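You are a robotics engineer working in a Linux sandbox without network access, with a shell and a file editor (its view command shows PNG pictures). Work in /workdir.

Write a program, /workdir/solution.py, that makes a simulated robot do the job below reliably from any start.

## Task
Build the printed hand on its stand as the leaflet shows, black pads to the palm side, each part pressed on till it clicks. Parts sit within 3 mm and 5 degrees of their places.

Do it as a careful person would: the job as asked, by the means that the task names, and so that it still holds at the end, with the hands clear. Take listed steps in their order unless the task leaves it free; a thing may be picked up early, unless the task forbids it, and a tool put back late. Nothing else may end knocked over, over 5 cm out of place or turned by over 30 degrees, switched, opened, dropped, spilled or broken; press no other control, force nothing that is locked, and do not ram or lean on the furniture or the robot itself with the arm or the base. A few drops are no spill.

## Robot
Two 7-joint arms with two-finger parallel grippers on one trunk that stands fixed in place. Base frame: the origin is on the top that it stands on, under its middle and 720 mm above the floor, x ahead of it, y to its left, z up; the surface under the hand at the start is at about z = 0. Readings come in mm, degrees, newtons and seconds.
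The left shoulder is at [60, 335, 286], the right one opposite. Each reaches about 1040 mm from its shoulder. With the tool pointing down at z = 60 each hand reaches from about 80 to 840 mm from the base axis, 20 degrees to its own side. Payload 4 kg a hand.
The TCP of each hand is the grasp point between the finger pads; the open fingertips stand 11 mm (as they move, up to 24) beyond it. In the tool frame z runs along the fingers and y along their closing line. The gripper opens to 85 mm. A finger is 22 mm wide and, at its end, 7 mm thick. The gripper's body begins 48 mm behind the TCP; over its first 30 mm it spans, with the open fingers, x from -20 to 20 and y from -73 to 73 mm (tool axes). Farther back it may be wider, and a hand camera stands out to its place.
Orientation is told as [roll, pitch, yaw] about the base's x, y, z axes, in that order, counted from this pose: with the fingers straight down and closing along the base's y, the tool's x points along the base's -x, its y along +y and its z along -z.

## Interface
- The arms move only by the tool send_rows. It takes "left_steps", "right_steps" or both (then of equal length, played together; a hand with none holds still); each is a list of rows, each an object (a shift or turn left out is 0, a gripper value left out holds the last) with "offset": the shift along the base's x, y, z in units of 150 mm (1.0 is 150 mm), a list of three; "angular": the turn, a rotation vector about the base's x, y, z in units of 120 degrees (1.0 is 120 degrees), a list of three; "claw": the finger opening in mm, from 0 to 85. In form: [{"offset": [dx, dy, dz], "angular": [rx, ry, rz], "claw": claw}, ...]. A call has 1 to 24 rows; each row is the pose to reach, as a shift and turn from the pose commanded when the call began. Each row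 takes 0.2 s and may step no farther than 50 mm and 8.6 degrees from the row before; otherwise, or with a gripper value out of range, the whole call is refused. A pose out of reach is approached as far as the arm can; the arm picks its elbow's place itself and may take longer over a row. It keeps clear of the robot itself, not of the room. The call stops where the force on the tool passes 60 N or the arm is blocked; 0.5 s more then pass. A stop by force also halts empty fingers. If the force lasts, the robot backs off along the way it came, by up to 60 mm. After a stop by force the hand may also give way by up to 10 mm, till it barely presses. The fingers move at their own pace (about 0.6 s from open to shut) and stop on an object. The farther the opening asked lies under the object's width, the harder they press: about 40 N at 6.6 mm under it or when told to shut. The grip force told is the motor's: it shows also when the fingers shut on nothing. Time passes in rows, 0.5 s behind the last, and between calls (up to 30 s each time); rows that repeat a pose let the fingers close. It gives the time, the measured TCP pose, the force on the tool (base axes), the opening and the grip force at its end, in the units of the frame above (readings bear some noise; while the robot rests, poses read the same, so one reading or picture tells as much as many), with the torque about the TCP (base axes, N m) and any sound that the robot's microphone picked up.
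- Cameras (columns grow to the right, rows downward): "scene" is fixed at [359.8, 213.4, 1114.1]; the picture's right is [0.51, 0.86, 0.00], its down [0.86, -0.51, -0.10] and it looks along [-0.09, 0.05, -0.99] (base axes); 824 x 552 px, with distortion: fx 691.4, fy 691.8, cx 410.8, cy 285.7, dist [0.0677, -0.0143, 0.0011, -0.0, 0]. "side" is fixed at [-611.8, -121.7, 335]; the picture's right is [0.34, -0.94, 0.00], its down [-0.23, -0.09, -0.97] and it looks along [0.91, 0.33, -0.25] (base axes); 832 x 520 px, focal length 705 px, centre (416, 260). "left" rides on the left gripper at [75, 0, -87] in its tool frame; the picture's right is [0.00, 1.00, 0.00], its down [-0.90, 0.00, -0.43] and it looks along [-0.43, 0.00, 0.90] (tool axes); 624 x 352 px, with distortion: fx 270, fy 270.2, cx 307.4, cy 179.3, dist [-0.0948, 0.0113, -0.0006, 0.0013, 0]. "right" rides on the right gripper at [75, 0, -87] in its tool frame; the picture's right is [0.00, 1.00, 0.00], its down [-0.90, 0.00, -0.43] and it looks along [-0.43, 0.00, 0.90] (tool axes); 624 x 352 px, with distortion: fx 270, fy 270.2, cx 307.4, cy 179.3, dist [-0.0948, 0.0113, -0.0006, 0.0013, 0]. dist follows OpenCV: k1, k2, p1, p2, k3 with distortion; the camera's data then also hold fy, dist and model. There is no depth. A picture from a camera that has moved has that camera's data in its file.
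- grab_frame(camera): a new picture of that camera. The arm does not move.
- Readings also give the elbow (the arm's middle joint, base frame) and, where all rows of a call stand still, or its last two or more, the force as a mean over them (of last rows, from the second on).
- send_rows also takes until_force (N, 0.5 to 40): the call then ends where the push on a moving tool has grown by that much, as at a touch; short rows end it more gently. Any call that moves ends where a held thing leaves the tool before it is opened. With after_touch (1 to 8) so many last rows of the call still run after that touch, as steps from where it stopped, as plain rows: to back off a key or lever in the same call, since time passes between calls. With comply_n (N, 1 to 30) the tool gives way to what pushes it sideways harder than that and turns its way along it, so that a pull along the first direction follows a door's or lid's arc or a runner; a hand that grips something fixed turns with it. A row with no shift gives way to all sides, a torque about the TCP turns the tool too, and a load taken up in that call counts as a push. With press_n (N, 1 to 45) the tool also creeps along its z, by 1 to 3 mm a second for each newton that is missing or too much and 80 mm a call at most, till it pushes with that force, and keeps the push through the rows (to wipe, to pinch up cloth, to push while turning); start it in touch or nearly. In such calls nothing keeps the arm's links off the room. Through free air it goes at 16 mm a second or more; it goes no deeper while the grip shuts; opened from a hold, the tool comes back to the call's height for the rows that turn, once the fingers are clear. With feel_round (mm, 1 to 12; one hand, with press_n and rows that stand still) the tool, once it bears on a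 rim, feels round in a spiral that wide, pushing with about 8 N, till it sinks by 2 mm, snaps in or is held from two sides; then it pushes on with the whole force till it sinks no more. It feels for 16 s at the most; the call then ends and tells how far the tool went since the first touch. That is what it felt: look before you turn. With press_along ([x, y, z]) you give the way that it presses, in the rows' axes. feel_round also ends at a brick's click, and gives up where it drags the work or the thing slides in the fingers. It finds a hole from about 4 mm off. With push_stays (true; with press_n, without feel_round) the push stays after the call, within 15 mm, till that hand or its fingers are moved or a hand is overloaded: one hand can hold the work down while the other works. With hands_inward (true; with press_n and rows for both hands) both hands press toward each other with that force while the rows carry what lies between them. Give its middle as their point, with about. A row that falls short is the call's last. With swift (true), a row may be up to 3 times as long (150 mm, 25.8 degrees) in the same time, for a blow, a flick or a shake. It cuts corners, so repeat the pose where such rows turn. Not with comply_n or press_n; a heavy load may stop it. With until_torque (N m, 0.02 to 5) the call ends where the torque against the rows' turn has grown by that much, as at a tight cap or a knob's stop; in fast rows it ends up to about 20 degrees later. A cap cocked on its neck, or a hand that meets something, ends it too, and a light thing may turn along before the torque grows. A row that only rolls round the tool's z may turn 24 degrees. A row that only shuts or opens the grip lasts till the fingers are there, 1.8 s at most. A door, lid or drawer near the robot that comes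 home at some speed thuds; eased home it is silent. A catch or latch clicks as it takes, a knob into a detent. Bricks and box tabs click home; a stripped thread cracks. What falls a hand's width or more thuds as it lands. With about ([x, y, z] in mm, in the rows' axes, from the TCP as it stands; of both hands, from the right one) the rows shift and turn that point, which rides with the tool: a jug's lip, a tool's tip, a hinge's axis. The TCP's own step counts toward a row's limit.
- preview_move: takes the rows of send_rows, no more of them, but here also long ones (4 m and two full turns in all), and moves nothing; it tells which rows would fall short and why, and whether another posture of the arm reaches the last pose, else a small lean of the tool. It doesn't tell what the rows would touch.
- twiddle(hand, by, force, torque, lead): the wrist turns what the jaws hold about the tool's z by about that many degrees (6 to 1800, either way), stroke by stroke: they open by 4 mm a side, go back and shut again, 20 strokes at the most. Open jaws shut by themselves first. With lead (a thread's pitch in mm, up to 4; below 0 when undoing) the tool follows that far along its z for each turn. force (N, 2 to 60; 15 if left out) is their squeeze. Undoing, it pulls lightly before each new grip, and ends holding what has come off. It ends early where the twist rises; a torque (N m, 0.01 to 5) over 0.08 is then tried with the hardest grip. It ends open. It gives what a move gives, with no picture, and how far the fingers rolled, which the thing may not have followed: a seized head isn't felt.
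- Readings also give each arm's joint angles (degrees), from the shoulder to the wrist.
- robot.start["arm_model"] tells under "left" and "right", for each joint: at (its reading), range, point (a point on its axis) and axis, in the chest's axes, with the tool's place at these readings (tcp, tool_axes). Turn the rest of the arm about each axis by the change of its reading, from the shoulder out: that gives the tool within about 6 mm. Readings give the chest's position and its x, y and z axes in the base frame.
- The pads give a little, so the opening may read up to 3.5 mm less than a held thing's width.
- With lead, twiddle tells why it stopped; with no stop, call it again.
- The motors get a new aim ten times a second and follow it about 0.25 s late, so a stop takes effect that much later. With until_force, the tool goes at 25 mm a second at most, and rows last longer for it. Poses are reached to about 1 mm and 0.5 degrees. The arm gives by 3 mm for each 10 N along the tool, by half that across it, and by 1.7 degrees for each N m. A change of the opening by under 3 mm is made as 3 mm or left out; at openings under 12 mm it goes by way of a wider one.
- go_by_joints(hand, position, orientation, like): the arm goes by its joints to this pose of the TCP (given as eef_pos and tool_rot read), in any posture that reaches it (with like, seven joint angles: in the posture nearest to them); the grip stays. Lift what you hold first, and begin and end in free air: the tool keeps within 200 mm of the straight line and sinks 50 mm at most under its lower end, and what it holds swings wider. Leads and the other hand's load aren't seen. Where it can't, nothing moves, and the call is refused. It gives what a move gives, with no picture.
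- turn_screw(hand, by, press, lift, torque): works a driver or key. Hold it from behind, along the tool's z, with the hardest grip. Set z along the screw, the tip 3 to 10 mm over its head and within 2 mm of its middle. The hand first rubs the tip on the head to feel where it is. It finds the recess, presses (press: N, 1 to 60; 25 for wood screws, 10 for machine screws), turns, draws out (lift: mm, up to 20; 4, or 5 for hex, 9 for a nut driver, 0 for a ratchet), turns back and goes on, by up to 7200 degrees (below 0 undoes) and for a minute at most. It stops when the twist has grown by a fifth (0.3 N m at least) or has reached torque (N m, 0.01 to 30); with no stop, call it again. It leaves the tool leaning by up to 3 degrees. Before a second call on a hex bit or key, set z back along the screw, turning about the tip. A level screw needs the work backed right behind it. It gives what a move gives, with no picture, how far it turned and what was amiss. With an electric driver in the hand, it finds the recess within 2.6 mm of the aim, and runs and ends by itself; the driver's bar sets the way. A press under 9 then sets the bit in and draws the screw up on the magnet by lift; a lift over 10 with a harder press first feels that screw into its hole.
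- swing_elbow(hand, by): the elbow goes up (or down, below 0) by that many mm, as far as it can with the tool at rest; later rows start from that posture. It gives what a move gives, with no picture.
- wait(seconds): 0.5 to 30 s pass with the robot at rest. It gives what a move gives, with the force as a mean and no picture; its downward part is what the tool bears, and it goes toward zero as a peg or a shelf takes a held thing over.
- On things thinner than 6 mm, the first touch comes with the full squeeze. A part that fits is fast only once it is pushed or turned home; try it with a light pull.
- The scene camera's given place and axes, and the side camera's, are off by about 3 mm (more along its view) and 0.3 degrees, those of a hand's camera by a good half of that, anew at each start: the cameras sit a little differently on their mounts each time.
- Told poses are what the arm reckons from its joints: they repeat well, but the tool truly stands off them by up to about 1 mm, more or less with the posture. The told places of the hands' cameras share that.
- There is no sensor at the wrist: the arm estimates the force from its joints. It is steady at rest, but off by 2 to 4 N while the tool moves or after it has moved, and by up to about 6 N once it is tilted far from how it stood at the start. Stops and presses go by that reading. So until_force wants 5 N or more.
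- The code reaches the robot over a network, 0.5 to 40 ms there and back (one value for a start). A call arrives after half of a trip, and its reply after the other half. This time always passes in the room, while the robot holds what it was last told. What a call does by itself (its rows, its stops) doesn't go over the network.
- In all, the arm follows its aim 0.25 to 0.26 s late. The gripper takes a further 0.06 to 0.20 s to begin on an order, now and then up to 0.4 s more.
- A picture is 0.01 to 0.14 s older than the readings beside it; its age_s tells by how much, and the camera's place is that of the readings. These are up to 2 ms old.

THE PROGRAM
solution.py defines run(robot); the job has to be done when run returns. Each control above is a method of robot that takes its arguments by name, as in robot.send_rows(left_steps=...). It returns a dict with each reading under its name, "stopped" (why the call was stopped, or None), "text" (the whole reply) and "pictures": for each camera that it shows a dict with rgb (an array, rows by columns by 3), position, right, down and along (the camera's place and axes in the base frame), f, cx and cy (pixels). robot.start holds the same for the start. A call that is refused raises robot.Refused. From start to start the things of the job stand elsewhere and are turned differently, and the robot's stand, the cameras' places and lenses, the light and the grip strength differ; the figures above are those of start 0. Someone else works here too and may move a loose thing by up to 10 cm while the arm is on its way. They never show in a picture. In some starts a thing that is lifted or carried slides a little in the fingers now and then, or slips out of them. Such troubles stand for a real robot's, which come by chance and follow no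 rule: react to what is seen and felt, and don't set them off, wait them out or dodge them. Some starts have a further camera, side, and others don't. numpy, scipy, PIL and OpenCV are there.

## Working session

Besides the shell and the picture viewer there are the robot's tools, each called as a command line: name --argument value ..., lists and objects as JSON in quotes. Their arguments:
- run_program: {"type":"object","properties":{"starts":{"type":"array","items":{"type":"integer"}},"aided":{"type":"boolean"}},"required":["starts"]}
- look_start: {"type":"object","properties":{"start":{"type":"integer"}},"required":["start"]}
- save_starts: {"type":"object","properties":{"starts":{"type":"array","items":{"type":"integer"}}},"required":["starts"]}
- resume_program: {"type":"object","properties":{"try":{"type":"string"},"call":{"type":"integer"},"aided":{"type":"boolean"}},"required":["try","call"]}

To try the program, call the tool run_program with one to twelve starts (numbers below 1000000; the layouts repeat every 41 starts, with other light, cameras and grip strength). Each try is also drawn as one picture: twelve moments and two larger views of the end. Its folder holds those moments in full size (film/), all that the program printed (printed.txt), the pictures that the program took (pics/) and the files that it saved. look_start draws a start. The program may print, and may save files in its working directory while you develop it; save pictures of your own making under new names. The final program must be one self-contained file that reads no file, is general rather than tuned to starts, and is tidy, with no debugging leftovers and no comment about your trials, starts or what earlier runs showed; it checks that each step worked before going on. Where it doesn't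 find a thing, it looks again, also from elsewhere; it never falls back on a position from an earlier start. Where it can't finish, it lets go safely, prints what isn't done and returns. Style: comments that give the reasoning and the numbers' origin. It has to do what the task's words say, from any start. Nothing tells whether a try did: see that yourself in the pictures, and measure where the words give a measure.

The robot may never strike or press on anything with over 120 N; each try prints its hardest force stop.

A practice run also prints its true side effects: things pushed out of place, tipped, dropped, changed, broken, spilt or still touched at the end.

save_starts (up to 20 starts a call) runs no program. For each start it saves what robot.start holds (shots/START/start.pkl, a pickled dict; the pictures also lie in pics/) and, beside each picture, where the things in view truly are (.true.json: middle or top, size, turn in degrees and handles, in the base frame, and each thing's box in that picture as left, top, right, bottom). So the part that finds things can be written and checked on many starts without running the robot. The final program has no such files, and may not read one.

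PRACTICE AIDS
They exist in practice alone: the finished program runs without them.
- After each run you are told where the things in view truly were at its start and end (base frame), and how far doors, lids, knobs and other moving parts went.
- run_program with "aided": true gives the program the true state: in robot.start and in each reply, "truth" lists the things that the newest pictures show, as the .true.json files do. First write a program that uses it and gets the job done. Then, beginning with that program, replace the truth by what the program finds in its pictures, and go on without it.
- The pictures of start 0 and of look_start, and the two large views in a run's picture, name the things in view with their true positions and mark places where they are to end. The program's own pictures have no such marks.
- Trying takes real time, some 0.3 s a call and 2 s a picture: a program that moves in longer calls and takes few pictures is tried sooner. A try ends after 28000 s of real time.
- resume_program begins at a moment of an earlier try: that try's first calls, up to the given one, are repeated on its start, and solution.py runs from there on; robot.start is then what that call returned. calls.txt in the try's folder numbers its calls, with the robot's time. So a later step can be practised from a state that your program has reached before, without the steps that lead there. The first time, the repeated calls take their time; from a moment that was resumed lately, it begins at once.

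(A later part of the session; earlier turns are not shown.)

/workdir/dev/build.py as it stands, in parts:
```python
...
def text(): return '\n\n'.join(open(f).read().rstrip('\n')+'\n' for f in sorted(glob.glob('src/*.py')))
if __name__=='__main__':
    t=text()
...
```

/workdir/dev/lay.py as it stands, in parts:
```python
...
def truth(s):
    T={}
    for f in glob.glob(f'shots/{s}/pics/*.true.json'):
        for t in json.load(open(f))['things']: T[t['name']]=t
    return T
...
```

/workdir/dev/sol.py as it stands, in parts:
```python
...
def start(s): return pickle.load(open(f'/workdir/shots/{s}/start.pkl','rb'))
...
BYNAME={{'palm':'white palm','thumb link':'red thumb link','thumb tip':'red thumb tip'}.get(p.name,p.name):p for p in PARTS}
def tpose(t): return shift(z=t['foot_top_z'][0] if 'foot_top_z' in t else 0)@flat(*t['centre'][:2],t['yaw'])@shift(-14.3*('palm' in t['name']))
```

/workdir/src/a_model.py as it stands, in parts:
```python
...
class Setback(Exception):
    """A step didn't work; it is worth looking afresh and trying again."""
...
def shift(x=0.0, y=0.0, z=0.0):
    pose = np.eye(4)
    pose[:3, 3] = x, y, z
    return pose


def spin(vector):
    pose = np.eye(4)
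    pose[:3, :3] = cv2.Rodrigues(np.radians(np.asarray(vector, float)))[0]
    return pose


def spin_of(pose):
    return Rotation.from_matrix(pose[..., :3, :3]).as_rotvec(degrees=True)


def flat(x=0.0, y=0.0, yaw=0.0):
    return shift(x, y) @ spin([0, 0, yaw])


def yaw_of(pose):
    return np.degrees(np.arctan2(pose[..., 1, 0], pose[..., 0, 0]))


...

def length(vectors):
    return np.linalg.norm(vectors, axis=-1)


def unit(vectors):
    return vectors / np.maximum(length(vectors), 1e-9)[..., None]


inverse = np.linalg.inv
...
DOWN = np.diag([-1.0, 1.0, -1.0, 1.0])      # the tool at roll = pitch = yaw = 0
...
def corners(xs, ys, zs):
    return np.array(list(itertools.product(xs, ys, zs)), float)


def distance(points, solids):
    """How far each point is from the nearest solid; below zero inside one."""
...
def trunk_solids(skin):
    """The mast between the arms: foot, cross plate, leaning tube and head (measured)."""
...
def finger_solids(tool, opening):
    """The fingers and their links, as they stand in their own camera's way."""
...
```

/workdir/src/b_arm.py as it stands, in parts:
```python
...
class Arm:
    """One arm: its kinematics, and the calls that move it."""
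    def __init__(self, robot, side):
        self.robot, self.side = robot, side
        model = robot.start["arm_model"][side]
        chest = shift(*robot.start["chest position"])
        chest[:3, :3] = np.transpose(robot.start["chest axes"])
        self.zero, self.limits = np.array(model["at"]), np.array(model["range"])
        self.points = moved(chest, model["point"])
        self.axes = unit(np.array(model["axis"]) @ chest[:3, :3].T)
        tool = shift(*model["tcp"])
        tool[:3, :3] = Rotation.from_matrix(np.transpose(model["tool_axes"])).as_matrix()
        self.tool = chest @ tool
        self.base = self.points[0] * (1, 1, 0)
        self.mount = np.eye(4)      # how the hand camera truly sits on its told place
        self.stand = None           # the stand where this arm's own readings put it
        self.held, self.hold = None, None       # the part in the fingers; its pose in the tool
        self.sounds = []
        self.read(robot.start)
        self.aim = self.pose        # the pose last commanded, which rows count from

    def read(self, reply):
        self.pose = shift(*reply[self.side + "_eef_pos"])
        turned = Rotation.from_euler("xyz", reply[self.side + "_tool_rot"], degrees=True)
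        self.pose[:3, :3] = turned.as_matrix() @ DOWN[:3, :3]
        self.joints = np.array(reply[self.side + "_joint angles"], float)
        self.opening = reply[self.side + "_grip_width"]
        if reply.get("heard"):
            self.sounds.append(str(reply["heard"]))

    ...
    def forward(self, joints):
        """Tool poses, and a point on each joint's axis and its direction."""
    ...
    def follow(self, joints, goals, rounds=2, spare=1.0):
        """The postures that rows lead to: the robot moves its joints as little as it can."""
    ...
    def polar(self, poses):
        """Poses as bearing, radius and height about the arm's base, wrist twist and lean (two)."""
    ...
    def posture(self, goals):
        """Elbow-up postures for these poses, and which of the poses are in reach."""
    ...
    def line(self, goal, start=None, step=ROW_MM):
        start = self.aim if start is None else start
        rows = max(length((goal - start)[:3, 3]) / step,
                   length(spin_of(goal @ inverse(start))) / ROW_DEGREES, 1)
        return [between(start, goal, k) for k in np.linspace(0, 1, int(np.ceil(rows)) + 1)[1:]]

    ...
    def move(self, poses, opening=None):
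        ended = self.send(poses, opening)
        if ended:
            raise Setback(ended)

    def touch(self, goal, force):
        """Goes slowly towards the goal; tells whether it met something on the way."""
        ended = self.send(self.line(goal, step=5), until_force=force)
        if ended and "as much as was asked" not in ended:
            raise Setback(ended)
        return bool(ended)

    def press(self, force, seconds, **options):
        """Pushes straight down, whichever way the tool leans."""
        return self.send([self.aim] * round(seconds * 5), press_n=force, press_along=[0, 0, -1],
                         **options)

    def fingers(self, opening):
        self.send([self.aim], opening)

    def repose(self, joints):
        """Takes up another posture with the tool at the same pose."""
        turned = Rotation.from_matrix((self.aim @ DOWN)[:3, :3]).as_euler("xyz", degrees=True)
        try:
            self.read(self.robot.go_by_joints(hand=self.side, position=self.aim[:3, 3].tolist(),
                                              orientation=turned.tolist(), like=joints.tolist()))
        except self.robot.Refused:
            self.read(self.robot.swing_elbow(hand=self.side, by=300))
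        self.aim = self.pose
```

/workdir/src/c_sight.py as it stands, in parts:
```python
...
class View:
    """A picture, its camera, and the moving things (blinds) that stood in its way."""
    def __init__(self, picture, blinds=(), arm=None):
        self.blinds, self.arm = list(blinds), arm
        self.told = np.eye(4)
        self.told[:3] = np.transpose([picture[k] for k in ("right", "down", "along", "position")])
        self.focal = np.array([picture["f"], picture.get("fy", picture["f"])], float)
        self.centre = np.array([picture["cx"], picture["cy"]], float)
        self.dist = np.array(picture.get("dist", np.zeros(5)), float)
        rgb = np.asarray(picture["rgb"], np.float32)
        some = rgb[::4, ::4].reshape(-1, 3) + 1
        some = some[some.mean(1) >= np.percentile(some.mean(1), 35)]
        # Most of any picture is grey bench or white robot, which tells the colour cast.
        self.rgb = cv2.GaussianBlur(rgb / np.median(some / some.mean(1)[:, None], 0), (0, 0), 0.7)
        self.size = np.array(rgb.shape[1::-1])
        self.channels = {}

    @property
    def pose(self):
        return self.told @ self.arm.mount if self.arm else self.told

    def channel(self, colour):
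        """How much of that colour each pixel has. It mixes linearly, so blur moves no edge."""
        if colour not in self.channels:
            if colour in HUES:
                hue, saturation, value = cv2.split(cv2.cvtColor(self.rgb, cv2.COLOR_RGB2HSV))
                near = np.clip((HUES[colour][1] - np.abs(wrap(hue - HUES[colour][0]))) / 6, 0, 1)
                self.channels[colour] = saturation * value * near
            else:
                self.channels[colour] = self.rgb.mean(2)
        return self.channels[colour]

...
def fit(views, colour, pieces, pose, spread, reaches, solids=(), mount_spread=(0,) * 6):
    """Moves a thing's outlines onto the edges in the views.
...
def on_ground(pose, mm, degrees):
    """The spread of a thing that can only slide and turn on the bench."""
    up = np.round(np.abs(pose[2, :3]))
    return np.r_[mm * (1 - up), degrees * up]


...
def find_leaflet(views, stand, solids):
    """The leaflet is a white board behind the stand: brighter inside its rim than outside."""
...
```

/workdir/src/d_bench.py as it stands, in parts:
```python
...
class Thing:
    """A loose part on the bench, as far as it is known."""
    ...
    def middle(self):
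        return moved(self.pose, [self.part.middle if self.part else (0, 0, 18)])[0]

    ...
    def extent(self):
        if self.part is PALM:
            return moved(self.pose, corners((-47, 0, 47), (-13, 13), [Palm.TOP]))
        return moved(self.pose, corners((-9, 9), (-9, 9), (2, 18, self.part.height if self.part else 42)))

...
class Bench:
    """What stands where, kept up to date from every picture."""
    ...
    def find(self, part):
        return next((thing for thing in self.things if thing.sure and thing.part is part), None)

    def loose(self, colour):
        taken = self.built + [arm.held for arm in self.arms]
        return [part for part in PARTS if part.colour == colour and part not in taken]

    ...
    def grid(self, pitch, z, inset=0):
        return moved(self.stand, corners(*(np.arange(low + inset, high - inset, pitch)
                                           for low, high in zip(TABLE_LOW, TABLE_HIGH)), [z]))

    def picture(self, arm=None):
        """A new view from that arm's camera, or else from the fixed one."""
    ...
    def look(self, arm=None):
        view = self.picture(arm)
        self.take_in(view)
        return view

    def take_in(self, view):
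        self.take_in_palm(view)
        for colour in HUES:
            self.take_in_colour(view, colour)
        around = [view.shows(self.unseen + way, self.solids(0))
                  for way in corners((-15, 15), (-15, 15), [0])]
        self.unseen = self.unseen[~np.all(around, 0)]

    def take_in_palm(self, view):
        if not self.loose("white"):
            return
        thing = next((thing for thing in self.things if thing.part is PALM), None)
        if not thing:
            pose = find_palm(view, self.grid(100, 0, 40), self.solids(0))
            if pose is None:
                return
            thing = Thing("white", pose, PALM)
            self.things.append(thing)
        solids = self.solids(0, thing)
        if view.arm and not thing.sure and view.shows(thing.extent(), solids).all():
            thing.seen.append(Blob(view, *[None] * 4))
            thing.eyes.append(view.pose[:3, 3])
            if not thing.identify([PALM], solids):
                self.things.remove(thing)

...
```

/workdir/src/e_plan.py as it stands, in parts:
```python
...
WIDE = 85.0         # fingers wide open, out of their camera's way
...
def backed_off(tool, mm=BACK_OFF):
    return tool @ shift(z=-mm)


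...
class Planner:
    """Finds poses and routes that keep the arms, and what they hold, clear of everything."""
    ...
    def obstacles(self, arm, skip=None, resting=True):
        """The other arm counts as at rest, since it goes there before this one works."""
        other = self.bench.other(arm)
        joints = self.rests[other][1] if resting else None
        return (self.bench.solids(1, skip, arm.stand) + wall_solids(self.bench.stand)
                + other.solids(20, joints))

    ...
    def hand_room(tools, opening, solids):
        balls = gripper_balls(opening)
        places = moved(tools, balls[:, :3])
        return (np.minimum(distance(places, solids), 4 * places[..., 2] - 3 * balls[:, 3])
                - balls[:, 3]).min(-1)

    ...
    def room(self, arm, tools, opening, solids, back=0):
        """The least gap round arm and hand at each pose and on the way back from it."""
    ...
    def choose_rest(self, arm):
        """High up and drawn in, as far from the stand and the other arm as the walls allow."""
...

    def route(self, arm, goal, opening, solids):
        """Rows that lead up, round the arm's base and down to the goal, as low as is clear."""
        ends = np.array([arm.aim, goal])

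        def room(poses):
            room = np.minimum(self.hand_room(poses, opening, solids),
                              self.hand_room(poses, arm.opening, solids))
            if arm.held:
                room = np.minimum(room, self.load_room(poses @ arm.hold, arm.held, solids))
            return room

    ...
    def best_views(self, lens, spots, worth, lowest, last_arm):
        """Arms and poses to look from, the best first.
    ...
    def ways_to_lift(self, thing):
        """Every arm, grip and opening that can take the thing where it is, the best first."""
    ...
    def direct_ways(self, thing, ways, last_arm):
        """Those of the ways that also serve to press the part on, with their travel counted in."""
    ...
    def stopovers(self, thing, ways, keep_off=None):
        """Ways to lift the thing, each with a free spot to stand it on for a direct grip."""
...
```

```bash
cd /workdir && cat > src/f_job.py <<'E'
# ------------------------------------------------------------------------ job

class Job:
    """The work itself, each step checked before the next."""

    def __init__(self, robot):
        self.bench = Bench(robot)
        self.plan = Planner(self.bench)
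        self.lens = {arm: View(robot.start["pictures"][arm.side], finger_solids(arm.pose, WIDE), arm)
                     for arm in self.bench.arms}
        self.busy = None        # the arm that is away from its rest

    # Getting about.

    def rest(self, arm):
        pose, joints = self.plan.rests[arm]
        rows = self.plan.route(arm, pose, self.plan.obstacles(arm, resting=False))
        if rows is None:
            raise Setback(f"the {arm.side} arm finds no way to its rest")
        arm.move(rows)
        self.busy = None
        arm.straighten()

    def travel(self, arm, goal, opening=None):
        if self.busy not in (arm, None):
            self.rest(self.busy)
        if opening and opening < arm.opening - 3:
            arm.fingers(opening)
        rows = self.plan.route(arm, goal, self.plan.obstacles(arm, resting=False))
        if rows is None and self.busy:
            self.rest(arm)
            rows = self.plan.route(arm, goal, self.plan.obstacles(arm, resting=False))
        if rows is None:
            return False
        self.busy = arm
        arm.move(rows)
        if opening and opening > arm.opening + 3:
            arm.fingers(opening)
        return True

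    # Finding things.

    def get_bearings(self):
        """Finds the stand and the leaflet, and with them where the arms may go."""
        bench = self.bench
        views = [bench.picture()] + list(self.lens.values())
        for arm in bench.arms:
            # At 350 mm the fingers are well above the leaflet, the tallest thing on the bench.
            arm.move(arm.line(shift(z=max(0, 350 - arm.aim[2, 3])) @ arm.aim), WIDE)
            arm.straighten()
        views += [bench.picture(arm) for arm in [None] + bench.arms]
        bench.stand = next((pose for pose in map(find_stand, views) if pose is not None), None)
        if bench.stand is None:
            raise Setback("the stand isn't to be seen")
        bench.leaflet = find_leaflet(views, bench.stand, trunk_solids(0)).pose
        for arm in bench.arms:
            self.plan.choose_rest(arm)
        # The arm that is farther out goes first, so that the other needn't pass it.
        for arm in sorted(bench.arms, key=lambda arm: -arm.aim[1, 3] * np.sign(arm.base[1])):
            self.rest(arm)
        views.append(bench.picture())
        bench.leaflet = find_leaflet(views, bench.stand, trunk_solids(0)).pose
        for view in views[::-1]:
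            bench.take_in(view)
        for arm in bench.arms:
            self.calibrate(arm, views)

    def calibrate(self, arm, earlier):
        """Views of the stand from four sides tell how the camera sits, and where the stand is."""
        bench, views = self.bench, []
        headings = sorted(range(0, 360, 90), key=lambda yaw: arm.polar((bench.stand @ flat(yaw=yaw) @ DOWN)[None])[0, 3])
        # The first, high view makes sure of what stands round about before the hand goes low.
        for heading, height in zip(headings[:1] + headings, (300, 85, 125, 85, 125)):
            changes = corners((0, -30, 30, -70), (0, -35, 35), (0, 40))
            changes = np.array([(*change, yaw) for change in changes for yaw in (0, -25, 25, -45, 45)])
            changes = changes[np.argsort(np.abs(changes).sum(1))]
            tools = np.array([bench.stand @ flat(yaw=heading + yaw) @ shift(x + 10, y, height + z) @ DOWN
                              for x, y, z, yaw in changes])
            tools = tools[self.plan.room(arm, tools, WIDE, self.plan.obstacles(arm)) > 12]
            if any(self.travel(arm, tool, WIDE) for tool in tools[:3]):
                views.append(bench.picture(arm))
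                if len(views) == 1:
                    earlier.append(views[0])
                    bench.leaflet = find_leaflet(earlier, bench.stand, trunk_solids(0)).pose
                    bench.take_in(views[0])
        solids = [solid for thing in bench.things for solid in thing.solids(1)]
        # The mounts are off by some 2 mm (more along the view) and 0.2 degrees.
        best = fit(views, "white", STAND, bench.stand, (8, 8, 0.7, 0.1, 0.1, 2), (16, 9, 5, 3, 2, 2),
                   solids, (2, 2, 3, 0.2, 0.2, 0.25))
        if best.found < best.missed:
            raise Setback("the stand doesn't show clearly")
        arm.mount = arm.mount @ best.mount
        arm.stand = shift(z=best.pose[2, 3]) @ flat(*best.pose[:2, 3], yaw_of(best.pose))
        bench.stand = flat(*best.pose[:2, 3], yaw_of(best.pose))
        for view in views[1:]:
            bench.take_in(view)

    def look_from_best(self, spots, worth):
        # Till the palm is found, the fingers stay above its height.
        known = not self.bench.loose("white") or any(t.part is PALM for t in self.bench.things)
        for arm, tool in self.plan.best_views(self.lens, spots, worth, 85 if known else 130, self.busy)[:6]:
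            if self.travel(arm, tool, WIDE):
                self.bench.look(arm)
                return True
        return False

    def inspect(self, things):
        """Looks at the things from where their sides show that haven't been seen yet."""
        headings = np.exp(1j * np.radians(range(0, 360, 30)))

        def shown(thing, eyes):
            away = np.reshape(eyes, (-1, 3)) - thing.middle()
            square = unit(away)[:, :2] @ np.array([headings.real, headings.imag])
            return np.clip(square, 0, 0.65) * np.minimum(220 / length(away), 1)[:, None] ** 2

        def worth(eyes):
            return np.transpose([np.maximum(shown(thing, eyes) - 0.9 * shown(thing, thing.eyes).max(0, initial=0),
                                            0).sum(1) for thing in things])

        return self.look_from_best([(thing.extent(), self.bench.solids(1, thing)) for thing in things], worth)

    def search(self):
        """Looks at as much as it can of the bench that is still unseen, the nearer part first."""
        bench = self.bench
        points = bench.unseen[distance(bench.unseen, bench.solids(0)) > 10]
        weights = np.exp(-length(points - bench.stand[:3, 3]) / 120)
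        points = points[np.argsort(-weights * self.plan.chance.uniform(size=len(points)))[:20]]
        return len(points) and self.look_from_best(
            [(point + corners((-15, 15), (-15, 15), [0]), bench.solids(0)) for point in points],
            lambda eyes: np.ones((len(eyes), len(points))))

    def survey(self, part):
        """Looks round till the part is known for sure, and the others too if that comes easily."""
        bench = self.bench
        bench.unseen = bench.grid(40, 15, 20)
        bench.look()
        for turn in range(40):
            missing = [each for each in PARTS if each not in bench.built and not bench.find(each)]
            if part not in missing and (not missing or turn >= self.patience):
                break
            colours = {each.colour for each in (missing if turn < self.patience else [part])}
            doubtful = [thing for thing in bench.things
                        if not thing.sure and thing.colour in colours and len(thing.eyes) < 8]
            if not (doubtful and turn % 8 < 7 and self.inspect(doubtful)):
                self.search()
        self.patience = 0
        if not bench.find(part):
            raise Setback(f"the {part.name} isn't to be found")
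        return bench.find(part)

    # Handling parts.

    def recheck(self, arm, thing):
        """Measures the thing from close by; someone may have moved it meanwhile."""
        view = self.bench.picture(arm)
        best = fit([view], thing.colour, thing.part.pieces, thing.pose, on_ground(thing.pose, 2, 4),
                   (7, 4, 2), self.bench.solids(0, thing))
        if best.found < 1.5 * best.missed:
            self.bench.things.remove(thing)
            self.bench.take_in(view)
            raise Setback(f"the {thing.part.name} isn't where it was")
        thing.pose = best.pose

    def lift(self, thing, way):
        """Takes the thing; tells False, with nothing touched, if no route leads to it."""
        arm, part = way.arm, thing.part
        if not self.travel(arm, backed_off(thing.pose @ way.grip.tool), way.opening):
            return False
        self.recheck(arm, thing)
        try:
            if arm.touch(thing.pose @ way.grip.tool, 10):
                self.bench.things.remove(thing)
                raise Setback(f"the fingers met something on their way to the {part.name}")
            self.recheck(arm, thing)
            if length((thing.pose @ way.grip.tool - arm.pose)[:3, 3]) > 1.2:
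                arm.move(arm.line(thing.pose @ way.grip.tool, step=5))
            self.bench.things.remove(thing)
            arm.fingers(0)
            if not part.width - 4 < arm.opening < part.width + 2:
                arm.fingers(way.opening)
                raise Setback(f"the fingers didn't close squarely on the {part.name}")
            # The jaws centre and square the part; only its place along them stays as it was.
            arm.held, arm.hold = part, inverse(way.grip.tool)
            arm.hold[[0, 2], 3] = (inverse(arm.pose) @ thing.pose)[[0, 2], 3]
        finally:
            arm.move(arm.line(backed_off(arm.aim), step=14))
        return True

    def measure_hold(self, arm):
        """Finds how the part sits in the fingers now; tells how far it has slid."""
        view = self.bench.picture(arm)
        view.blinds = []
        part, before = arm.held, arm.pose @ arm.hold
        best = fit([view], part.colour, part.pieces, before, (1.5, 0.3, 1.5, 0.4, 2, 1), (9, 5, 3, 2))
        if arm.opening < part.width - 4 or best.found < best.missed / 2:
            raise Setback(f"the {part.name} isn't in the fingers as it was")
        arm.hold = inverse(arm.pose) @ best.pose
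        return length((best.pose - before)[:3, 3])

    def carry(self, arm, pose):
        """Brings the held part to the pose and measures it in the fingers there."""
        if not self.travel(arm, pose @ inverse(arm.hold)):
            raise Setback(f"no clear way for the {arm.held.name}")
        self.measure_hold(arm)

    def let_go(self, arm, opening):
        arm.fingers(opening)
        arm.held = None
        arm.move(arm.line(backed_off(arm.aim), step=14))

    def set_down(self, arm, pose, opening):
        part = arm.held
        self.carry(arm, backed_off(pose @ inverse(arm.hold)) @ arm.hold)
        arm.move(arm.line(shift(z=10) @ pose @ inverse(arm.hold), step=14))
        arm.touch(shift(z=-5) @ pose @ inverse(arm.hold), 6)
        self.bench.things.append(Thing(part.colour, pose, part))
        self.let_go(arm, opening)
        self.bench.look(arm)

    def press_on(self, arm):
        """Sets the held part on its peg and pushes till it clicks."""
        part = arm.held
        seat = arm.stand @ part.seat

        def tool(height):
            return shift(z=height) @ seat @ inverse(arm.hold)

        def height():
            return (arm.pose @ arm.hold - seat)[2, 3]

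        self.carry(arm, shift(z=part.hover) @ seat)
        arm.move(arm.line(tool(part.hover - 5)) + arm.line(tool(part.socket + 7), tool(part.hover - 5), 12))
        for _ in range(3):
            if length((arm.pose - tool(0))[:2, 3]) > 0.6:
                arm.move([tool(part.socket + 6)])
        arm.sounds.clear()
        arm.touch(tool(-4), 6)
        if height() > part.socket / 2:
            arm.press(20, 1, feel_round=4)
        # Push fits take 6 to 24 N.
        for force in (28, 36):
            if not arm.clicked() and height() < part.socket / 2:
                arm.press(force, 2.4)
        if not arm.clicked():
            arm.move(arm.line(tool(part.hover), step=10))
            raise Setback(f"the {part.name} didn't click")
        self.bench.built.append(part)
        self.let_go(arm, part.width + 12)

    def add(self, part):
        """One go at the part: presses it on, or else stands it where that can be done."""
        thing = self.survey(part)
        ways = self.plan.ways_to_lift(thing)
        for way in self.plan.direct_ways(thing, ways, self.busy)[:4]:
            if self.lift(thing, way):
                return self.press_on(way.arm)
        for way, pose in self.plan.stopovers(thing, ways):
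            if self.lift(thing, way):
                return self.set_down(way.arm, pose, way.opening)
        raise Setback(f"the {part.name} can't be gripped where it is")

    def recover(self):
        for arm in self.bench.arms:
            if arm.held and arm.opening < arm.held.width - 4:
                arm.held = None
            if arm.held:
                raise RuntimeError("still holding")

    def work(self):
        self.get_bearings()
        self.patience = 24
        for part in PARTS:
            for _ in range(6):
                try:
                    if part not in self.bench.built:
                        self.add(part)
                except Setback as setback:
                    print(f"Setback: {setback}.")
                    self.recover()
            if part not in self.bench.built:
                break
        if self.busy:
            self.rest(self.busy)


def run(robot):
    Job(robot).work()
E
python - <<'E'
s=open('/workdir/src/b_arm.py').read()
i=s.index('    def repose(')
s=s[:i]+'''    def clicked(self):
        return any("snap" in sound or "click" in sound for sound in self.sounds)

    def straighten(self):
        """Brings the elbow back up if it has wandered off to a side; the tool stays put."""
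        joints, good = self.posture(self.aim[None])
        elbows = self.forward(np.vstack([joints, self.joints]))[1][:, 3]
        if not good[0] or (length(elbows[0] - elbows[1]) < 60 and abs(self.joints[2]) < 45):
            return
        turned = Rotation.from_matrix((self.aim @ DOWN)[:3, :3]).as_euler("xyz", degrees=True)
        try:
            self.read(self.robot.go_by_joints(hand=self.side, position=self.aim[:3, 3].tolist(),
                                              orientation=turned.tolist(), like=joints[0].tolist()))
        except self.robot.Refused:
            self.read(self.robot.swing_elbow(hand=self.side, by=300))
        self.aim = self.pose
'''
s=s.replace('''        self.aim = self.pose        # the pose last commanded, which rows count from
''','''        self.aim = self.pose        # the pose last commanded, which rows count from
        self.camera = inverse(self.pose) @ camera_pose(robot.start["pictures"][side])
''')
open('/workdir/src/b_arm.py','w').write(s)
s=open('/workdir/src/a_model.py').read()
s=s.replace('''def length(vectors):''','''def camera_pose(picture):
    pose = np.eye(4)
    pose[:3] = np.transpose([picture[key] for key in ("right", "down", "along", "position")])
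    return pose


def length(vectors):''')
open('/workdir/src/a_model.py','w').write(s)
s=open('/workdir/src/c_sight.py').read()
s=s.replace('''        self.told = np.eye(4)
        self.told[:3] = np.transpose([picture[k] for k in ("right", "down", "along", "position")])
''','''        self.told = camera_pose(picture)
''')
s=s.replace('''    def channel(self, colour):''','''    @property
    def exact(self):
        """Whether it is from a hand camera that has been calibrated."""
        return self.arm is not None and self.arm.stand is not None

    def channel(self, colour):''')
open('/workdir/src/c_sight.py','w').write(s)
s=open('/workdir/src/d_bench.py').read()
s=s.replace("if view.arm and not thing.sure","if view.exact and not thing.sure")
open('/workdir/src/d_bench.py','w').write(s)
s=open('/workdir/src/e_plan.py').read()
s=s.replace("def route(self, arm, goal, opening, solids):","def route(self, arm, goal, solids):")
s=s.replace('''            room = np.minimum(self.hand_room(poses, opening, solids),
                              self.hand_room(poses, arm.opening, solids))
''','''            room = self.hand_room(poses, arm.opening, solids)
''')
open('/workdir/src/e_plan.py','w').write(s)
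E
cat > dev/fake.py <<'E'
"""kinematic fake robot + fake perception, to try the planner on all layouts"""
import sol
from sol import *
STANDS=json.load(open('/workdir/dev/stands.json'))
class Fake:
    class Refused(Exception): pass
    def __init__(s,n):
        s.start=start(n); s.a={h:Arm(s,h) for h in('left','right')}; s.clock=0; s.joints=0
    def reply(s):
        r={'stopped':None}
        for h,a in s.a.items():
            r[h+'_eef_pos']=a.pose[:3,3].copy(); r[h+'_tool_rot']=Rotation.from_matrix((a.pose@DOWN)[:3,:3]).as_euler('xyz',degrees=True); r[h+'_joint angles']=a.joints; r[h+'_grip_width']=a.opening
        return r
    def send_rows(s,left_steps=None,right_steps=None,**kw):
        a=s.a['left' if left_steps else 'right']; p0=a.pose
        for r in left_steps or right_steps:
            p=spin(np.array(r['angular'])*120)@p0; p[:3,3]=p0[:3,3]+np.array(r['offset'])*150
            assert length((p-a.pose)[:3,3])<50 and length(spin_of(p@inverse(a.pose)))<8.6,(length((p-a.pose)[:3,3]),length(spin_of(p@inverse(a.pose))))
            a.pose=p; a.joints=a.follow(a.joints[None],p[None])[0][0]; s.clock+=.2
            if 'claw' in r: a.opening=r['claw'] or s.width
        s.clock+=.5
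        r=s.reply()
        if 'press_n' in kw: r['heard']='snap'
        return r
    def go_by_joints(s,hand,like,**kw):
        s.a[hand].joints=np.array(like); s.clock+=4; s.joints+=1; return s.reply()
class FJob(Job):
    def get_bearings(s):
        b=s.bench; x,y,a=STANDS[str(s.n%41)]; b.stand=flat(x,y,round(a/45)*45); T=truth(s.n); b.leaflet=flat(*T['leaflet']['centre'][:2],T['leaflet']['yaw'])
        for n,p in BYNAME.items():
            if n in T:
                t=Thing(p.colour,tpose(T[n]),p); t.sure=True; b.things.append(t)
        for arm in b.arms:
            arm.stand=b.stand; arm.move(arm.line(shift(z=max(0,350-arm.aim[2,3]))@arm.aim),WIDE); arm.straighten(); s.plan.choose_rest(arm)
            s.log.append('%d/%d'%tuple(arm.polar(s.plan.rests[arm][0][None])[0,:2].round()))
        for arm in sorted(b.arms,key=lambda arm:-arm.aim[1,3]*np.sign(arm.base[1])): s.rest(arm)
    def survey(s,part):
        for t in s.bench.things: t.sure=True
        s.bench.robot.width=part.width
        return s.bench.find(part)
    def add(s,part):
        if not s.survey(part): s.bench.built.append(part); s.log.append('?'); return
        Job.add(s,part)
    def recheck(s,*a): pass
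    def measure_hold(s,*a): return 0
    def sits(s,*a): return True
    def travel(s,*a,**k):
        r=Job.travel(s,*a,**k)
        if not r: s.log.append('NOROUTE')
        return r
    def lift(s,t,w):
        s.log.append(w.arm.side[0]+(str(w.grip.lean) if w.grip.lean else '')+('' if w.cost<40 else '(%d)'%w.cost)); return Job.lift(s,t,w)
    def set_down(s,*a): s.log[-1]+='>'; Job.set_down(s,*a)
def go(n):
    r=Fake(n); j=FJob(r); j.n=n; j.log=[]; j.bench.look=lambda *a:None; t=time.time()
    sol.print=lambda *a:j.log.append(str(a[0])) if str(a[0]) not in j.log else None
    try: j.work()
    except (Setback,RuntimeError,AssertionError) as e: j.log.append(repr(e))
    return f'{n} built {len(j.bench.built)} t={r.clock:.0f} J{r.joints} cpu={time.time()-t:.0f} '+' '.join(j.log)
if __name__=='__main__':
    from multiprocessing import Pool
    for l in Pool(2).imap(go,[int(a) for a in sys.argv[1:]] or range(41)): print(l,flush=True)
E
export OMP_NUM_THREADS=1 OPENBLAS_NUM_THREADS=1; timeout 550 python dev/fake.py
```

```text
0 built 10 t=284 J1 cpu=14 110/300 30/240 l l l r-15> r r r l-45(45)> r l l NOROUTE l NOROUTE r r l(51) Setback: the right arm finds no way to its rest. l(51) l(51) l(51) l(51) l(51) Setback('the right arm finds no way to its rest')
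1 built 4 t=134 J0 cpu=34 110/300 30/240 l r NOROUTE r NOROUTE r(75) NOROUTE r(90) NOROUTE r NOROUTE r NOROUTE r NOROUTE r NOROUTE r15> r r l l58(118) NOROUTE l58(118) NOROUTE l58(118) NOROUTE Setback: the long orange link can't be gripped where it is. l58(118) NOROUTE l58(118) NOROUTE l58(118) NOROUTE l58(118) NOROUTE l58(118) NOROUTE l58(118) NOROUTE l58(118) NOROUTE l58(118) NOROUTE l58(118) NOROUTE l58(118) NOROUTE l58(118) NOROUTE l58(118) NOROUTE l58(118) NOROUTE l58(118) NOROUTE l58(118) NOROUTE
2 built 0 t=2 J0 cpu=1 110/300 -110/300 Setback('the right arm finds no way to its rest')
3 built 2 t=90 J2 cpu=5 110/300 -110/300 r l> l r Setback: the left arm finds no way to its rest. r r r r r Setback('the left arm finds no way to its rest')
4 built 2 t=83 J3 cpu=6 110/300 -110/300 r l(62) r Setback: the left arm finds no way to its rest. r r r r r Setback('the left arm finds no way to its rest')
5 built 0 t=2 J0 cpu=1 110/300 -110/300 Setback('the right arm finds no way to its rest')
6 built 4 t=217 J1 cpu=15 110/300 -110/300 r20> r NOROUTE r NOROUTE r NOROUTE r15 r l15 NOROUTE l-15 NOROUTE r15> r l NOROUTE l NOROUTE l NOROUTE l(46) NOROUTE l NOROUTE l NOROUTE l NOROUTE l NOROUTE l-15> l l30> l Setback: the left arm finds no way to its rest. RuntimeError('still holding')
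7 built 7 t=190 J2 cpu=25 110/300 -110/300 r r r r r-30> r r r Setback: the short yellow link can't be gripped where it is.
8 built 3 t=173 J2 cpu=4 110/300 -110/240 l15 l> r l l-15> r(45) NOROUTE Setback: no clear way for the long yellow link. RuntimeError('still holding')
9 built 4 t=176 J2 cpu=6 110/300 30/240 l l r l15> l l15 NOROUTE l-15> l Setback: the left arm finds no way to its rest. RuntimeError('still holding')
10 built 1 t=47 J1 cpu=19 110/300 -110/300 l15 Setback: the thumb link can't be gripped where it is.
11 built 7 t=198 J3 cpu=25 110/300 -110/300 l l r r r r NOROUTE l l Setback: the short yellow link can't be gripped where it is.
12 built 4 t=137 J2 cpu=194 110/300 -110/300 l l r l l NOROUTE l NOROUTE l NOROUTE l(47) NOROUTE l NOROUTE l NOROUTE l NOROUTE l NOROUTE l15 NOROUTE l-15 NOROUTE l NOROUTE l NOROUTE l NOROUTE l NOROUTE l30 NOROUTE l-30 NOROUTE l NOROUTE l NOROUTE l NOROUTE l NOROUTE l15 NOROUTE l-15 NOROUTE l NOROUTE l NOROUTE l NOROUTE l NOROUTE l30 NOROUTE l-30 NOROUTE l NOROUTE l NOROUTE l NOROUTE l NOROUTE l15 NOROUTE l-15 NOROUTE l NOROUTE l NOROUTE l NOROUTE l NOROUTE l30 NOROUTE l-30 NOROUTE Setback: the long orange link can't be gripped where it is. l NOROUTE l NOROUTE l(46) NOROUTE l(61) NOROUTE l NOROUTE l NOROUTE l NOROUTE l NOROUTE l15 NOROUTE l-15 NOROUTE l NOROUTE l NOROUTE l NOROUTE l NOROUTE l30 NOROUTE l-30 NOROUTE l NOROUTE l NOROUTE l NOROUTE l NOROUTE l15 NOROUTE l-15 NOROUTE l NOROUTE l NOROUTE l NOROUTE l NOROUTE l30 NOROUTE l-30 NOROUTE l NOROUTE l NOROUTE l NOROUTE l NOROUTE l15 NOROUTE l-15 NOROUTE l NOROUTE l NOROUTE l NOROUTE l NOROUTE l30 NOROUTE l-30 NOROUTE l NOROUTE l NOROUTE l(46) NOROUTE l(61) NOROUTE l NOROUTE l NOROUTE l NOROUTE l NOROUTE l15 NOROUTE l-15 NOROUTE l NOROUTE l NOROUTE l NOROUTE l NOROUTE l30 NOROUTE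 l-30 NOROUTE l NOROUTE l NOROUTE l NOROUTE l NOROUTE l15 NOROUTE l-15 NOROUTE l NOROUTE l NOROUTE l NOROUTE l NOROUTE l30 NOROUTE l-30 NOROUTE l NOROUTE l NOROUTE l NOROUTE l NOROUTE l15 NOROUTE l-15 NOROUTE l NOROUTE l NOROUTE l NOROUTE l NOROUTE l30 NOROUTE l-30 NOROUTE l NOROUTE l NOROUTE l(46) NOROUTE l(61) NOROUTE l NOROUTE l NOROUTE l NOROUTE l NOROUTE l15 NOROUTE l-15 NOROUTE l NOROUTE l NOROUTE l NOROUTE l NOROUTE l30 NOROUTE l-30 NOROUTE l NOROUTE l NOROUTE l NOROUTE l NOROUTE l15 NOROUTE l-15 NOROUTE l NOROUTE l NOROUTE l NOROUTE l NOROUTE l30 NOROUTE l-30 NOROUTE l NOROUTE l NOROUTE l NOROUTE l NOROUTE l15 NOROUTE l-15 NOROUTE l NOROUTE l NOROUTE l NOROUTE l NOROUTE l30 NOROUTE l-30 NOROUTE l NOROUTE l NOROUTE l(46) NOROUTE l(61) NOROUTE l NOROUTE l NOROUTE l NOROUTE l NOROUTE l15 NOROUTE l-15 NOROUTE l NOROUTE l NOROUTE l NOROUTE l NOROUTE l30 NOROUTE l-30 NOROUTE l NOROUTE l NOROUTE l NOROUTE l NOROUTE l15 NOROUTE l-15 NOROUTE l NOROUTE l NOROUTE l NOROUTE l NOROUTE l30 NOROUTE l-30 NOROUTE l NOROUTE l NOROUTE l NOROUTE l NOROUTE l15 NOROUTE l-15 NOROUTE l NOROUTE l NOROUTE l NOROUTE l NOROUTE l30 NOROUTE l-30 NOROUTE l NOROUTE l NOROUTE l(46) NOROUTE l(61) NOROUTE l NOROUTE l NOROUTE l NOROUTE l NOROUTE l15 NOROUTE l-15 NOROUTE l NOROUTE l NOROUTE l NOROUTE l NOROUTE l30 NOROUTE l-30 NOROUTE l NOROUTE l NOROUTE l NOROUTE l NOROUTE l15 NOROUTE l-15 NOROUTE l NOROUTE l NOROUTE l NOROUTE l NOROUTE l30 NOROUTE l-30 NOROUTE l NOROUTE l NOROUTE l NOROUTE l NOROUTE l15 NOROUTE l-15 NOROUTE l NOROUTE l NOROUTE l NOROUTE l NOROUTE l30 NOROUTE l-30 NOROUTE
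13 built 1 t=28 J0 cpu=5 -40/240 -110/300 l r Setback: the left arm finds no way to its rest. r r r r r Setback('the left arm finds no way to its rest')
14 built 3 t=129 J0 cpu=9 110/300 30/240 l15 l r-15> r l30> l Setback: the left arm finds no way to its rest. l l l l Setback('the left arm finds no way to its rest')
15 built 6 t=208 J3 cpu=20 110/300 -110/300 r NOROUTE l l l15 NOROUTE l-15 NOROUTE l30 NOROUTE l15 NOROUTE l-15 NOROUTE r-30> r r(52) r r(54) l NOROUTE l NOROUTE l(48) NOROUTE l(63) NOROUTE l NOROUTE l NOROUTE l NOROUTE l NOROUTE l15> l Setback: the left arm finds no way to its rest. RuntimeError('still holding')
16 built 3 t=129 J2 cpu=10 110/300 -110/300 l-15 l l(41) l NOROUTE l NOROUTE l NOROUTE l NOROUTE l NOROUTE l NOROUTE l NOROUTE l-15> NOROUTE Setback: no clear way for the long yellow link. RuntimeError('still holding')
17 built 2 t=71 J2 cpu=16 110/300 30/240 l l Setback: the thumb tip can't be gripped where it is.
18 built 6 t=205 J2 cpu=7 110/300 -110/240 l l-15> l l(41) l l l-15> l l NOROUTE l NOROUTE l NOROUTE l NOROUTE l15> l Setback: the left arm finds no way to its rest. RuntimeError('still holding')
19 built 4 t=147 J1 cpu=112 110/300 -110/300 r l l l r-30> l NOROUTE l NOROUTE l NOROUTE l(42) NOROUTE l NOROUTE l NOROUTE l NOROUTE l NOROUTE l-15 NOROUTE l15 NOROUTE l-15 NOROUTE l15 NOROUTE l NOROUTE l NOROUTE l NOROUTE l NOROUTE l NOROUTE l NOROUTE l NOROUTE l NOROUTE l-15 NOROUTE l15 NOROUTE l-15 NOROUTE l15 NOROUTE l NOROUTE l NOROUTE l NOROUTE l NOROUTE l NOROUTE l NOROUTE l NOROUTE l NOROUTE l-15 NOROUTE l15 NOROUTE l-15 NOROUTE l15 NOROUTE l NOROUTE l NOROUTE l NOROUTE l NOROUTE Setback: the long orange link can't be gripped where it is. l NOROUTE l NOROUTE l NOROUTE l(42) NOROUTE l NOROUTE l NOROUTE l NOROUTE l NOROUTE l-15 NOROUTE l15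 NOROUTE l-15 NOROUTE l15 NOROUTE l NOROUTE l NOROUTE l NOROUTE l NOROUTE l NOROUTE l NOROUTE l NOROUTE l NOROUTE l-15 NOROUTE l15 NOROUTE l-15 NOROUTE l15 NOROUTE l NOROUTE l NOROUTE l NOROUTE l NOROUTE l NOROUTE l NOROUTE l NOROUTE l NOROUTE l-15 NOROUTE l15 NOROUTE l-15 NOROUTE l15 NOROUTE l NOROUTE l NOROUTE l NOROUTE l NOROUTE l NOROUTE l NOROUTE l NOROUTE l(42) NOROUTE l NOROUTE l NOROUTE l NOROUTE l NOROUTE l-15 NOROUTE l15 NOROUTE l-15 NOROUTE l15 NOROUTE l NOROUTE l NOROUTE l NOROUTE l NOROUTE l NOROUTE l NOROUTE l NOROUTE l NOROUTE l-15 NOROUTE l15 NOROUTE l-15 NOROUTE l15 NOROUTE l NOROUTE l NOROUTE l NOROUTE l NOROUTE l NOROUTE l NOROUTE l NOROUTE l NOROUTE l-15 NOROUTE l15 NOROUTE l-15 NOROUTE l15 NOROUTE l NOROUTE l NOROUTE l NOROUTE l NOROUTE l NOROUTE l NOROUTE l NOROUTE l(42) NOROUTE l NOROUTE l NOROUTE l NOROUTE l NOROUTE l-15 NOROUTE l15 NOROUTE l-15 NOROUTE l15 NOROUTE l NOROUTE l NOROUTE l NOROUTE l NOROUTE l NOROUTE l NOROUTE l NOROUTE l NOROUTE l-15 NOROUTE l15 NOROUTE l-15 NOROUTE l15 NOROUTE l NOROUTE l NOROUTE l NOROUTE l NOROUTE l NOROUTE l NOROUTE l NOROUTE l NOROUTE l-15 NOROUTE l15 NOROUTE l-15 NOROUTE l15 NOROUTE l NOROUTE l NOROUTE l NOROUTE l NOROUTE l NOROUTE l NOROUTE l NOROUTE l(42) NOROUTE l NOROUTE l NOROUTE l NOROUTE l NOROUTE l-15 NOROUTE l15 NOROUTE l-15 NOROUTE l15 NOROUTE l NOROUTE l NOROUTE l NOROUTE l NOROUTE l NOROUTE l NOROUTE l NOROUTE l NOROUTE l-15 NOROUTE l15 NOROUTE l-15 NOROUTE l15 NOROUTE l NOROUTE l NOROUTE l NOROUTE l NOROUTE l NOROUTE l NOROUTE l NOROUTE l NOROUTE l-15 NOROUTE l15 NOROUTE l-15 NOROUTE l15 NOROUTE l NOROUTE l NOROUTE l NOROUTE l NOROUTE
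20 built 9 t=322 J2 cpu=14 110/300 -110/300 r NOROUTE l r r15> r r-15> r r l-30> l l l l l(47) NOROUTE l(62) NOROUTE l15 NOROUTE l-15 NOROUTE l30> l Setback: the left arm finds no way to its rest. RuntimeError('still holding')
21 built 2 t=111 J2 cpu=4 110/300 -110/300 l r l30> l Setback: the left arm finds no way to its rest. RuntimeError('still holding')
22 built 7 t=213 J2 cpu=19 110/300 -110/300 r NOROUTE r NOROUTE r-15(40) r r l(46) l r NOROUTE l l Setback: the short yellow link can't be gripped where it is.
23 built 2 t=60 J1 cpu=10 110/300 30/240 l l r-15 Setback: the left arm finds no way to its rest. r-15 r-15 r-15 r-15 r-15 Setback('the left arm finds no way to its rest')
24 built 7 t=187 J1 cpu=17 -40/240 -110/300 l l-15> r r r r r r l Setback: the right arm finds no way to its rest. l l l l l Setback('the right arm finds no way to its rest')
25 built 9 t=282 J2 cpu=6 110/300 30/300 l l(49) l-15> l l r r l NOROUTE l NOROUTE l(56) l l r-15> r Setback: the right arm finds no way to its rest. RuntimeError('still holding')
26 built 2 t=84 J1 cpu=2 110/300 30/300 l l r15> r Setback: the right arm finds no way to its rest. RuntimeError('still holding')
27 built 4 t=185 J3 cpu=8 110/300 -110/300 r-15 NOROUTE r-15(50) NOROUTE r-15 NOROUTE r-20> r r l l-15> l l NOROUTE l NOROUTE l NOROUTE l> l Setback: the left arm finds no way to its rest. RuntimeError('still holding')
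28 built 5 t=333 J3 cpu=25 110/300 -110/300 l l l r(72) NOROUTE r(87) NOROUTE r15> r r r-30> r NOROUTE r NOROUTE r NOROUTE r NOROUTE r NOROUTE r NOROUTE r NOROUTE l-15> r NOROUTE r NOROUTE r NOROUTE r(54) NOROUTE r NOROUTE r NOROUTE r NOROUTE l-15> r NOROUTE r NOROUTE r NOROUTE r(54) NOROUTE r NOROUTE r NOROUTE r NOROUTE l-15> r NOROUTE r NOROUTE r NOROUTE r(54) NOROUTE r NOROUTE r NOROUTE r NOROUTE l-15> r NOROUTE r NOROUTE r NOROUTE r(54) NOROUTE r NOROUTE r NOROUTE r NOROUTE l-15>
29 built 5 t=189 J4 cpu=52 110/300 -110/300 l15 r-15> r l l(43) l> l r-30(91) NOROUTE r58(120) NOROUTE r-30(91) NOROUTE r58(120) NOROUTE r-30(91) NOROUTE r58(120) NOROUTE Setback: the long green link can't be gripped where it is. r-30(91) NOROUTE r58(120) NOROUTE r-30(91) NOROUTE r58(120) NOROUTE r-30(91) NOROUTE r58(120) NOROUTE r-30(91) NOROUTE r58(120) NOROUTE r-30(91) NOROUTE r58(120) NOROUTE r-30(91) NOROUTE r58(120) NOROUTE r-30(91) NOROUTE r58(120) NOROUTE r-30(91) NOROUTE r58(120) NOROUTE r-30(91) NOROUTE r58(120) NOROUTE r-30(91) NOROUTE r58(120) NOROUTE r-30(91) NOROUTE r58(120) NOROUTE r-30(91) NOROUTE r58(120) NOROUTE r-30(91) NOROUTE r58(120) NOROUTE r-30(91) NOROUTE r58(120) NOROUTE r-30(91) NOROUTE r58(120) NOROUTE
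30 built 6 t=238 J3 cpu=8 110/300 -110/300 l-15 l30> l r r r-30> r r l(42) NOROUTE l(57) NOROUTE l15 NOROUTE l-15 NOROUTE l15> l Setback: the left arm finds no way to its rest. RuntimeError('still holding')
31 built 0 t=16 J1 cpu=60 -40/240 -110/300 l NOROUTE l NOROUTE r NOROUTE r NOROUTE l(51) NOROUTE l(51) NOROUTE r(51) NOROUTE r(51) NOROUTE l NOROUTE l NOROUTE r NOROUTE r NOROUTE l(51) NOROUTE l(51) NOROUTE r(51) NOROUTE r(51) NOROUTE l NOROUTE l NOROUTE r NOROUTE r NOROUTE l(51) NOROUTE l(51) NOROUTE r(51) NOROUTE r(51) NOROUTE Setback: the palm can't be gripped where it is. l NOROUTE l NOROUTE r NOROUTE r NOROUTE l(51) NOROUTE l(51) NOROUTE r(51) NOROUTE r(51) NOROUTE l NOROUTE l NOROUTE r NOROUTE r NOROUTE l(51) NOROUTE l(51) NOROUTE r(51) NOROUTE r(51) NOROUTE l NOROUTE l NOROUTE r NOROUTE r NOROUTE l(51) NOROUTE l(51) NOROUTE r(51) NOROUTE r(51) NOROUTE l NOROUTE l NOROUTE r NOROUTE r NOROUTE l(51) NOROUTE l(51) NOROUTE r(51) NOROUTE r(51) NOROUTE l NOROUTE l NOROUTE r NOROUTE r NOROUTE l(51) NOROUTE l(51) NOROUTE r(51) NOROUTE r(51) NOROUTE l NOROUTE l NOROUTE r NOROUTE r NOROUTE l(51) NOROUTE l(51) NOROUTE r(51) NOROUTE r(51) NOROUTE l NOROUTE l NOROUTE r NOROUTE r NOROUTE l(51) NOROUTE l(51) NOROUTE r(51) NOROUTE r(51) NOROUTE l NOROUTE l NOROUTE r NOROUTE r NOROUTE l(51) NOROUTE l(51) NOROUTE r(51) NOROUTE r(51) NOROUTE l NOROUTE l NOROUTE r NOROUTE r NOROUTE l(51) NOROUTE l(51) NOROUTE r(51) NOROUTE r(51) NOROUTE l NOROUTE l NOROUTE r NOROUTE r NOROUTE l(51) NOROUTE l(51) NOROUTE r(51) NOROUTE r(51) NOROUTE l NOROUTE l NOROUTE r NOROUTE r NOROUTE l(51) NOROUTE l(51) NOROUTE r(51) NOROUTE r(51) NOROUTE l NOROUTE l NOROUTE r NOROUTE r NOROUTE l(51) NOROUTE l(51) NOROUTE r(51) NOROUTE r(51) NOROUTE l NOROUTE l NOROUTE r NOROUTE r NOROUTE l(51) NOROUTE l(51) NOROUTE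 r(51) NOROUTE r(51) NOROUTE l NOROUTE l NOROUTE r NOROUTE r NOROUTE l(51) NOROUTE l(51) NOROUTE r(51) NOROUTE r(51) NOROUTE l NOROUTE l NOROUTE r NOROUTE r NOROUTE l(51) NOROUTE l(51) NOROUTE r(51) NOROUTE r(51) NOROUTE
32 built 7 t=237 J4 cpu=22 110/300 -110/300 l15 l-15> l l r l l l-15> l Setback: the short yellow link can't be gripped where it is.
33 built 7 t=186 J1 cpu=26 -40/300 -110/300 l r-15> r r r r r r l(40) NOROUTE l(55) NOROUTE l(74) NOROUTE l(89) NOROUTE Setback: the short yellow link can't be gripped where it is. l(40) NOROUTE l(55) NOROUTE l(74) NOROUTE l(89) NOROUTE l(40) NOROUTE l(55) NOROUTE l(74) NOROUTE l(89) NOROUTE l(40) NOROUTE l(55) NOROUTE l(74) NOROUTE l(89) NOROUTE l(40) NOROUTE l(55) NOROUTE l(74) NOROUTE l(89) NOROUTE l(40) NOROUTE l(55) NOROUTE l(74) NOROUTE l(89) NOROUTE
34 built 3 t=83 J2 cpu=23 110/300 -110/300 l15 l l l Setback: the left arm finds no way to its rest. l l l l l Setback('the left arm finds no way to its rest')
35 built 2 t=141 J2 cpu=17 110/300 -110/300 r-15 NOROUTE r15 NOROUTE r-15(52) NOROUTE r15(52) NOROUTE r NOROUTE r NOROUTE r15 NOROUTE r15 NOROUTE r-15 NOROUTE r-15 NOROUTE r20> r r-15 NOROUTE r-30> r l(77) NOROUTE l(92) NOROUTE l-15 NOROUTE l15 NOROUTE l-30> NOROUTE Setback: no clear way for the thumb tip. RuntimeError('still holding')
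36 built 2 t=88 J1 cpu=5 110/300 30/240 l l r NOROUTE r NOROUTE r NOROUTE r(50) NOROUTE r NOROUTE r NOROUTE r15> r Setback: the right arm finds no way to its rest. RuntimeError('still holding')
37 built 4 t=142 J1 cpu=21 110/300 30/300 r15 r l-30> r NOROUTE r NOROUTE r NOROUTE r(52) NOROUTE r NOROUTE r NOROUTE r NOROUTE r15> r r Setback: the long orange link can't be gripped where it is.
38 built 6 t=186 J2 cpu=11 -30/240 -110/300 r r r r r l l NOROUTE l NOROUTE l NOROUTE l(47) NOROUTE l NOROUTE l NOROUTE l NOROUTE l NOROUTE l-15> l Setback: the left arm finds no way to its rest. RuntimeError('still holding')
39 built 10 t=334 J3 cpu=23 110/300 -110/300 l l r r r r l(67) NOROUTE l(70) NOROUTE l(82) NOROUTE l(85) NOROUTE l15 NOROUTE l-15 NOROUTE r-15> r r l15 NOROUTE l-15 NOROUTE l15 NOROUTE l-15 NOROUTE r-30(54)> r r-15> r l NOROUTE l NOROUTE l(48) NOROUTE l(63) NOROUTE l NOROUTE l NOROUTE l NOROUTE l NOROUTE l15> l Setback: the left arm finds no way to its rest. RuntimeError('still holding')
40 built 6 t=223 J3 cpu=12 110/300 -110/300 l l l r-30 NOROUTE l30 NOROUTE r30 NOROUTE l15 NOROUTE l-15> r r r l NOROUTE l NOROUTE l15> l Setback: the left arm finds no way to its rest. RuntimeError('still holding')
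```

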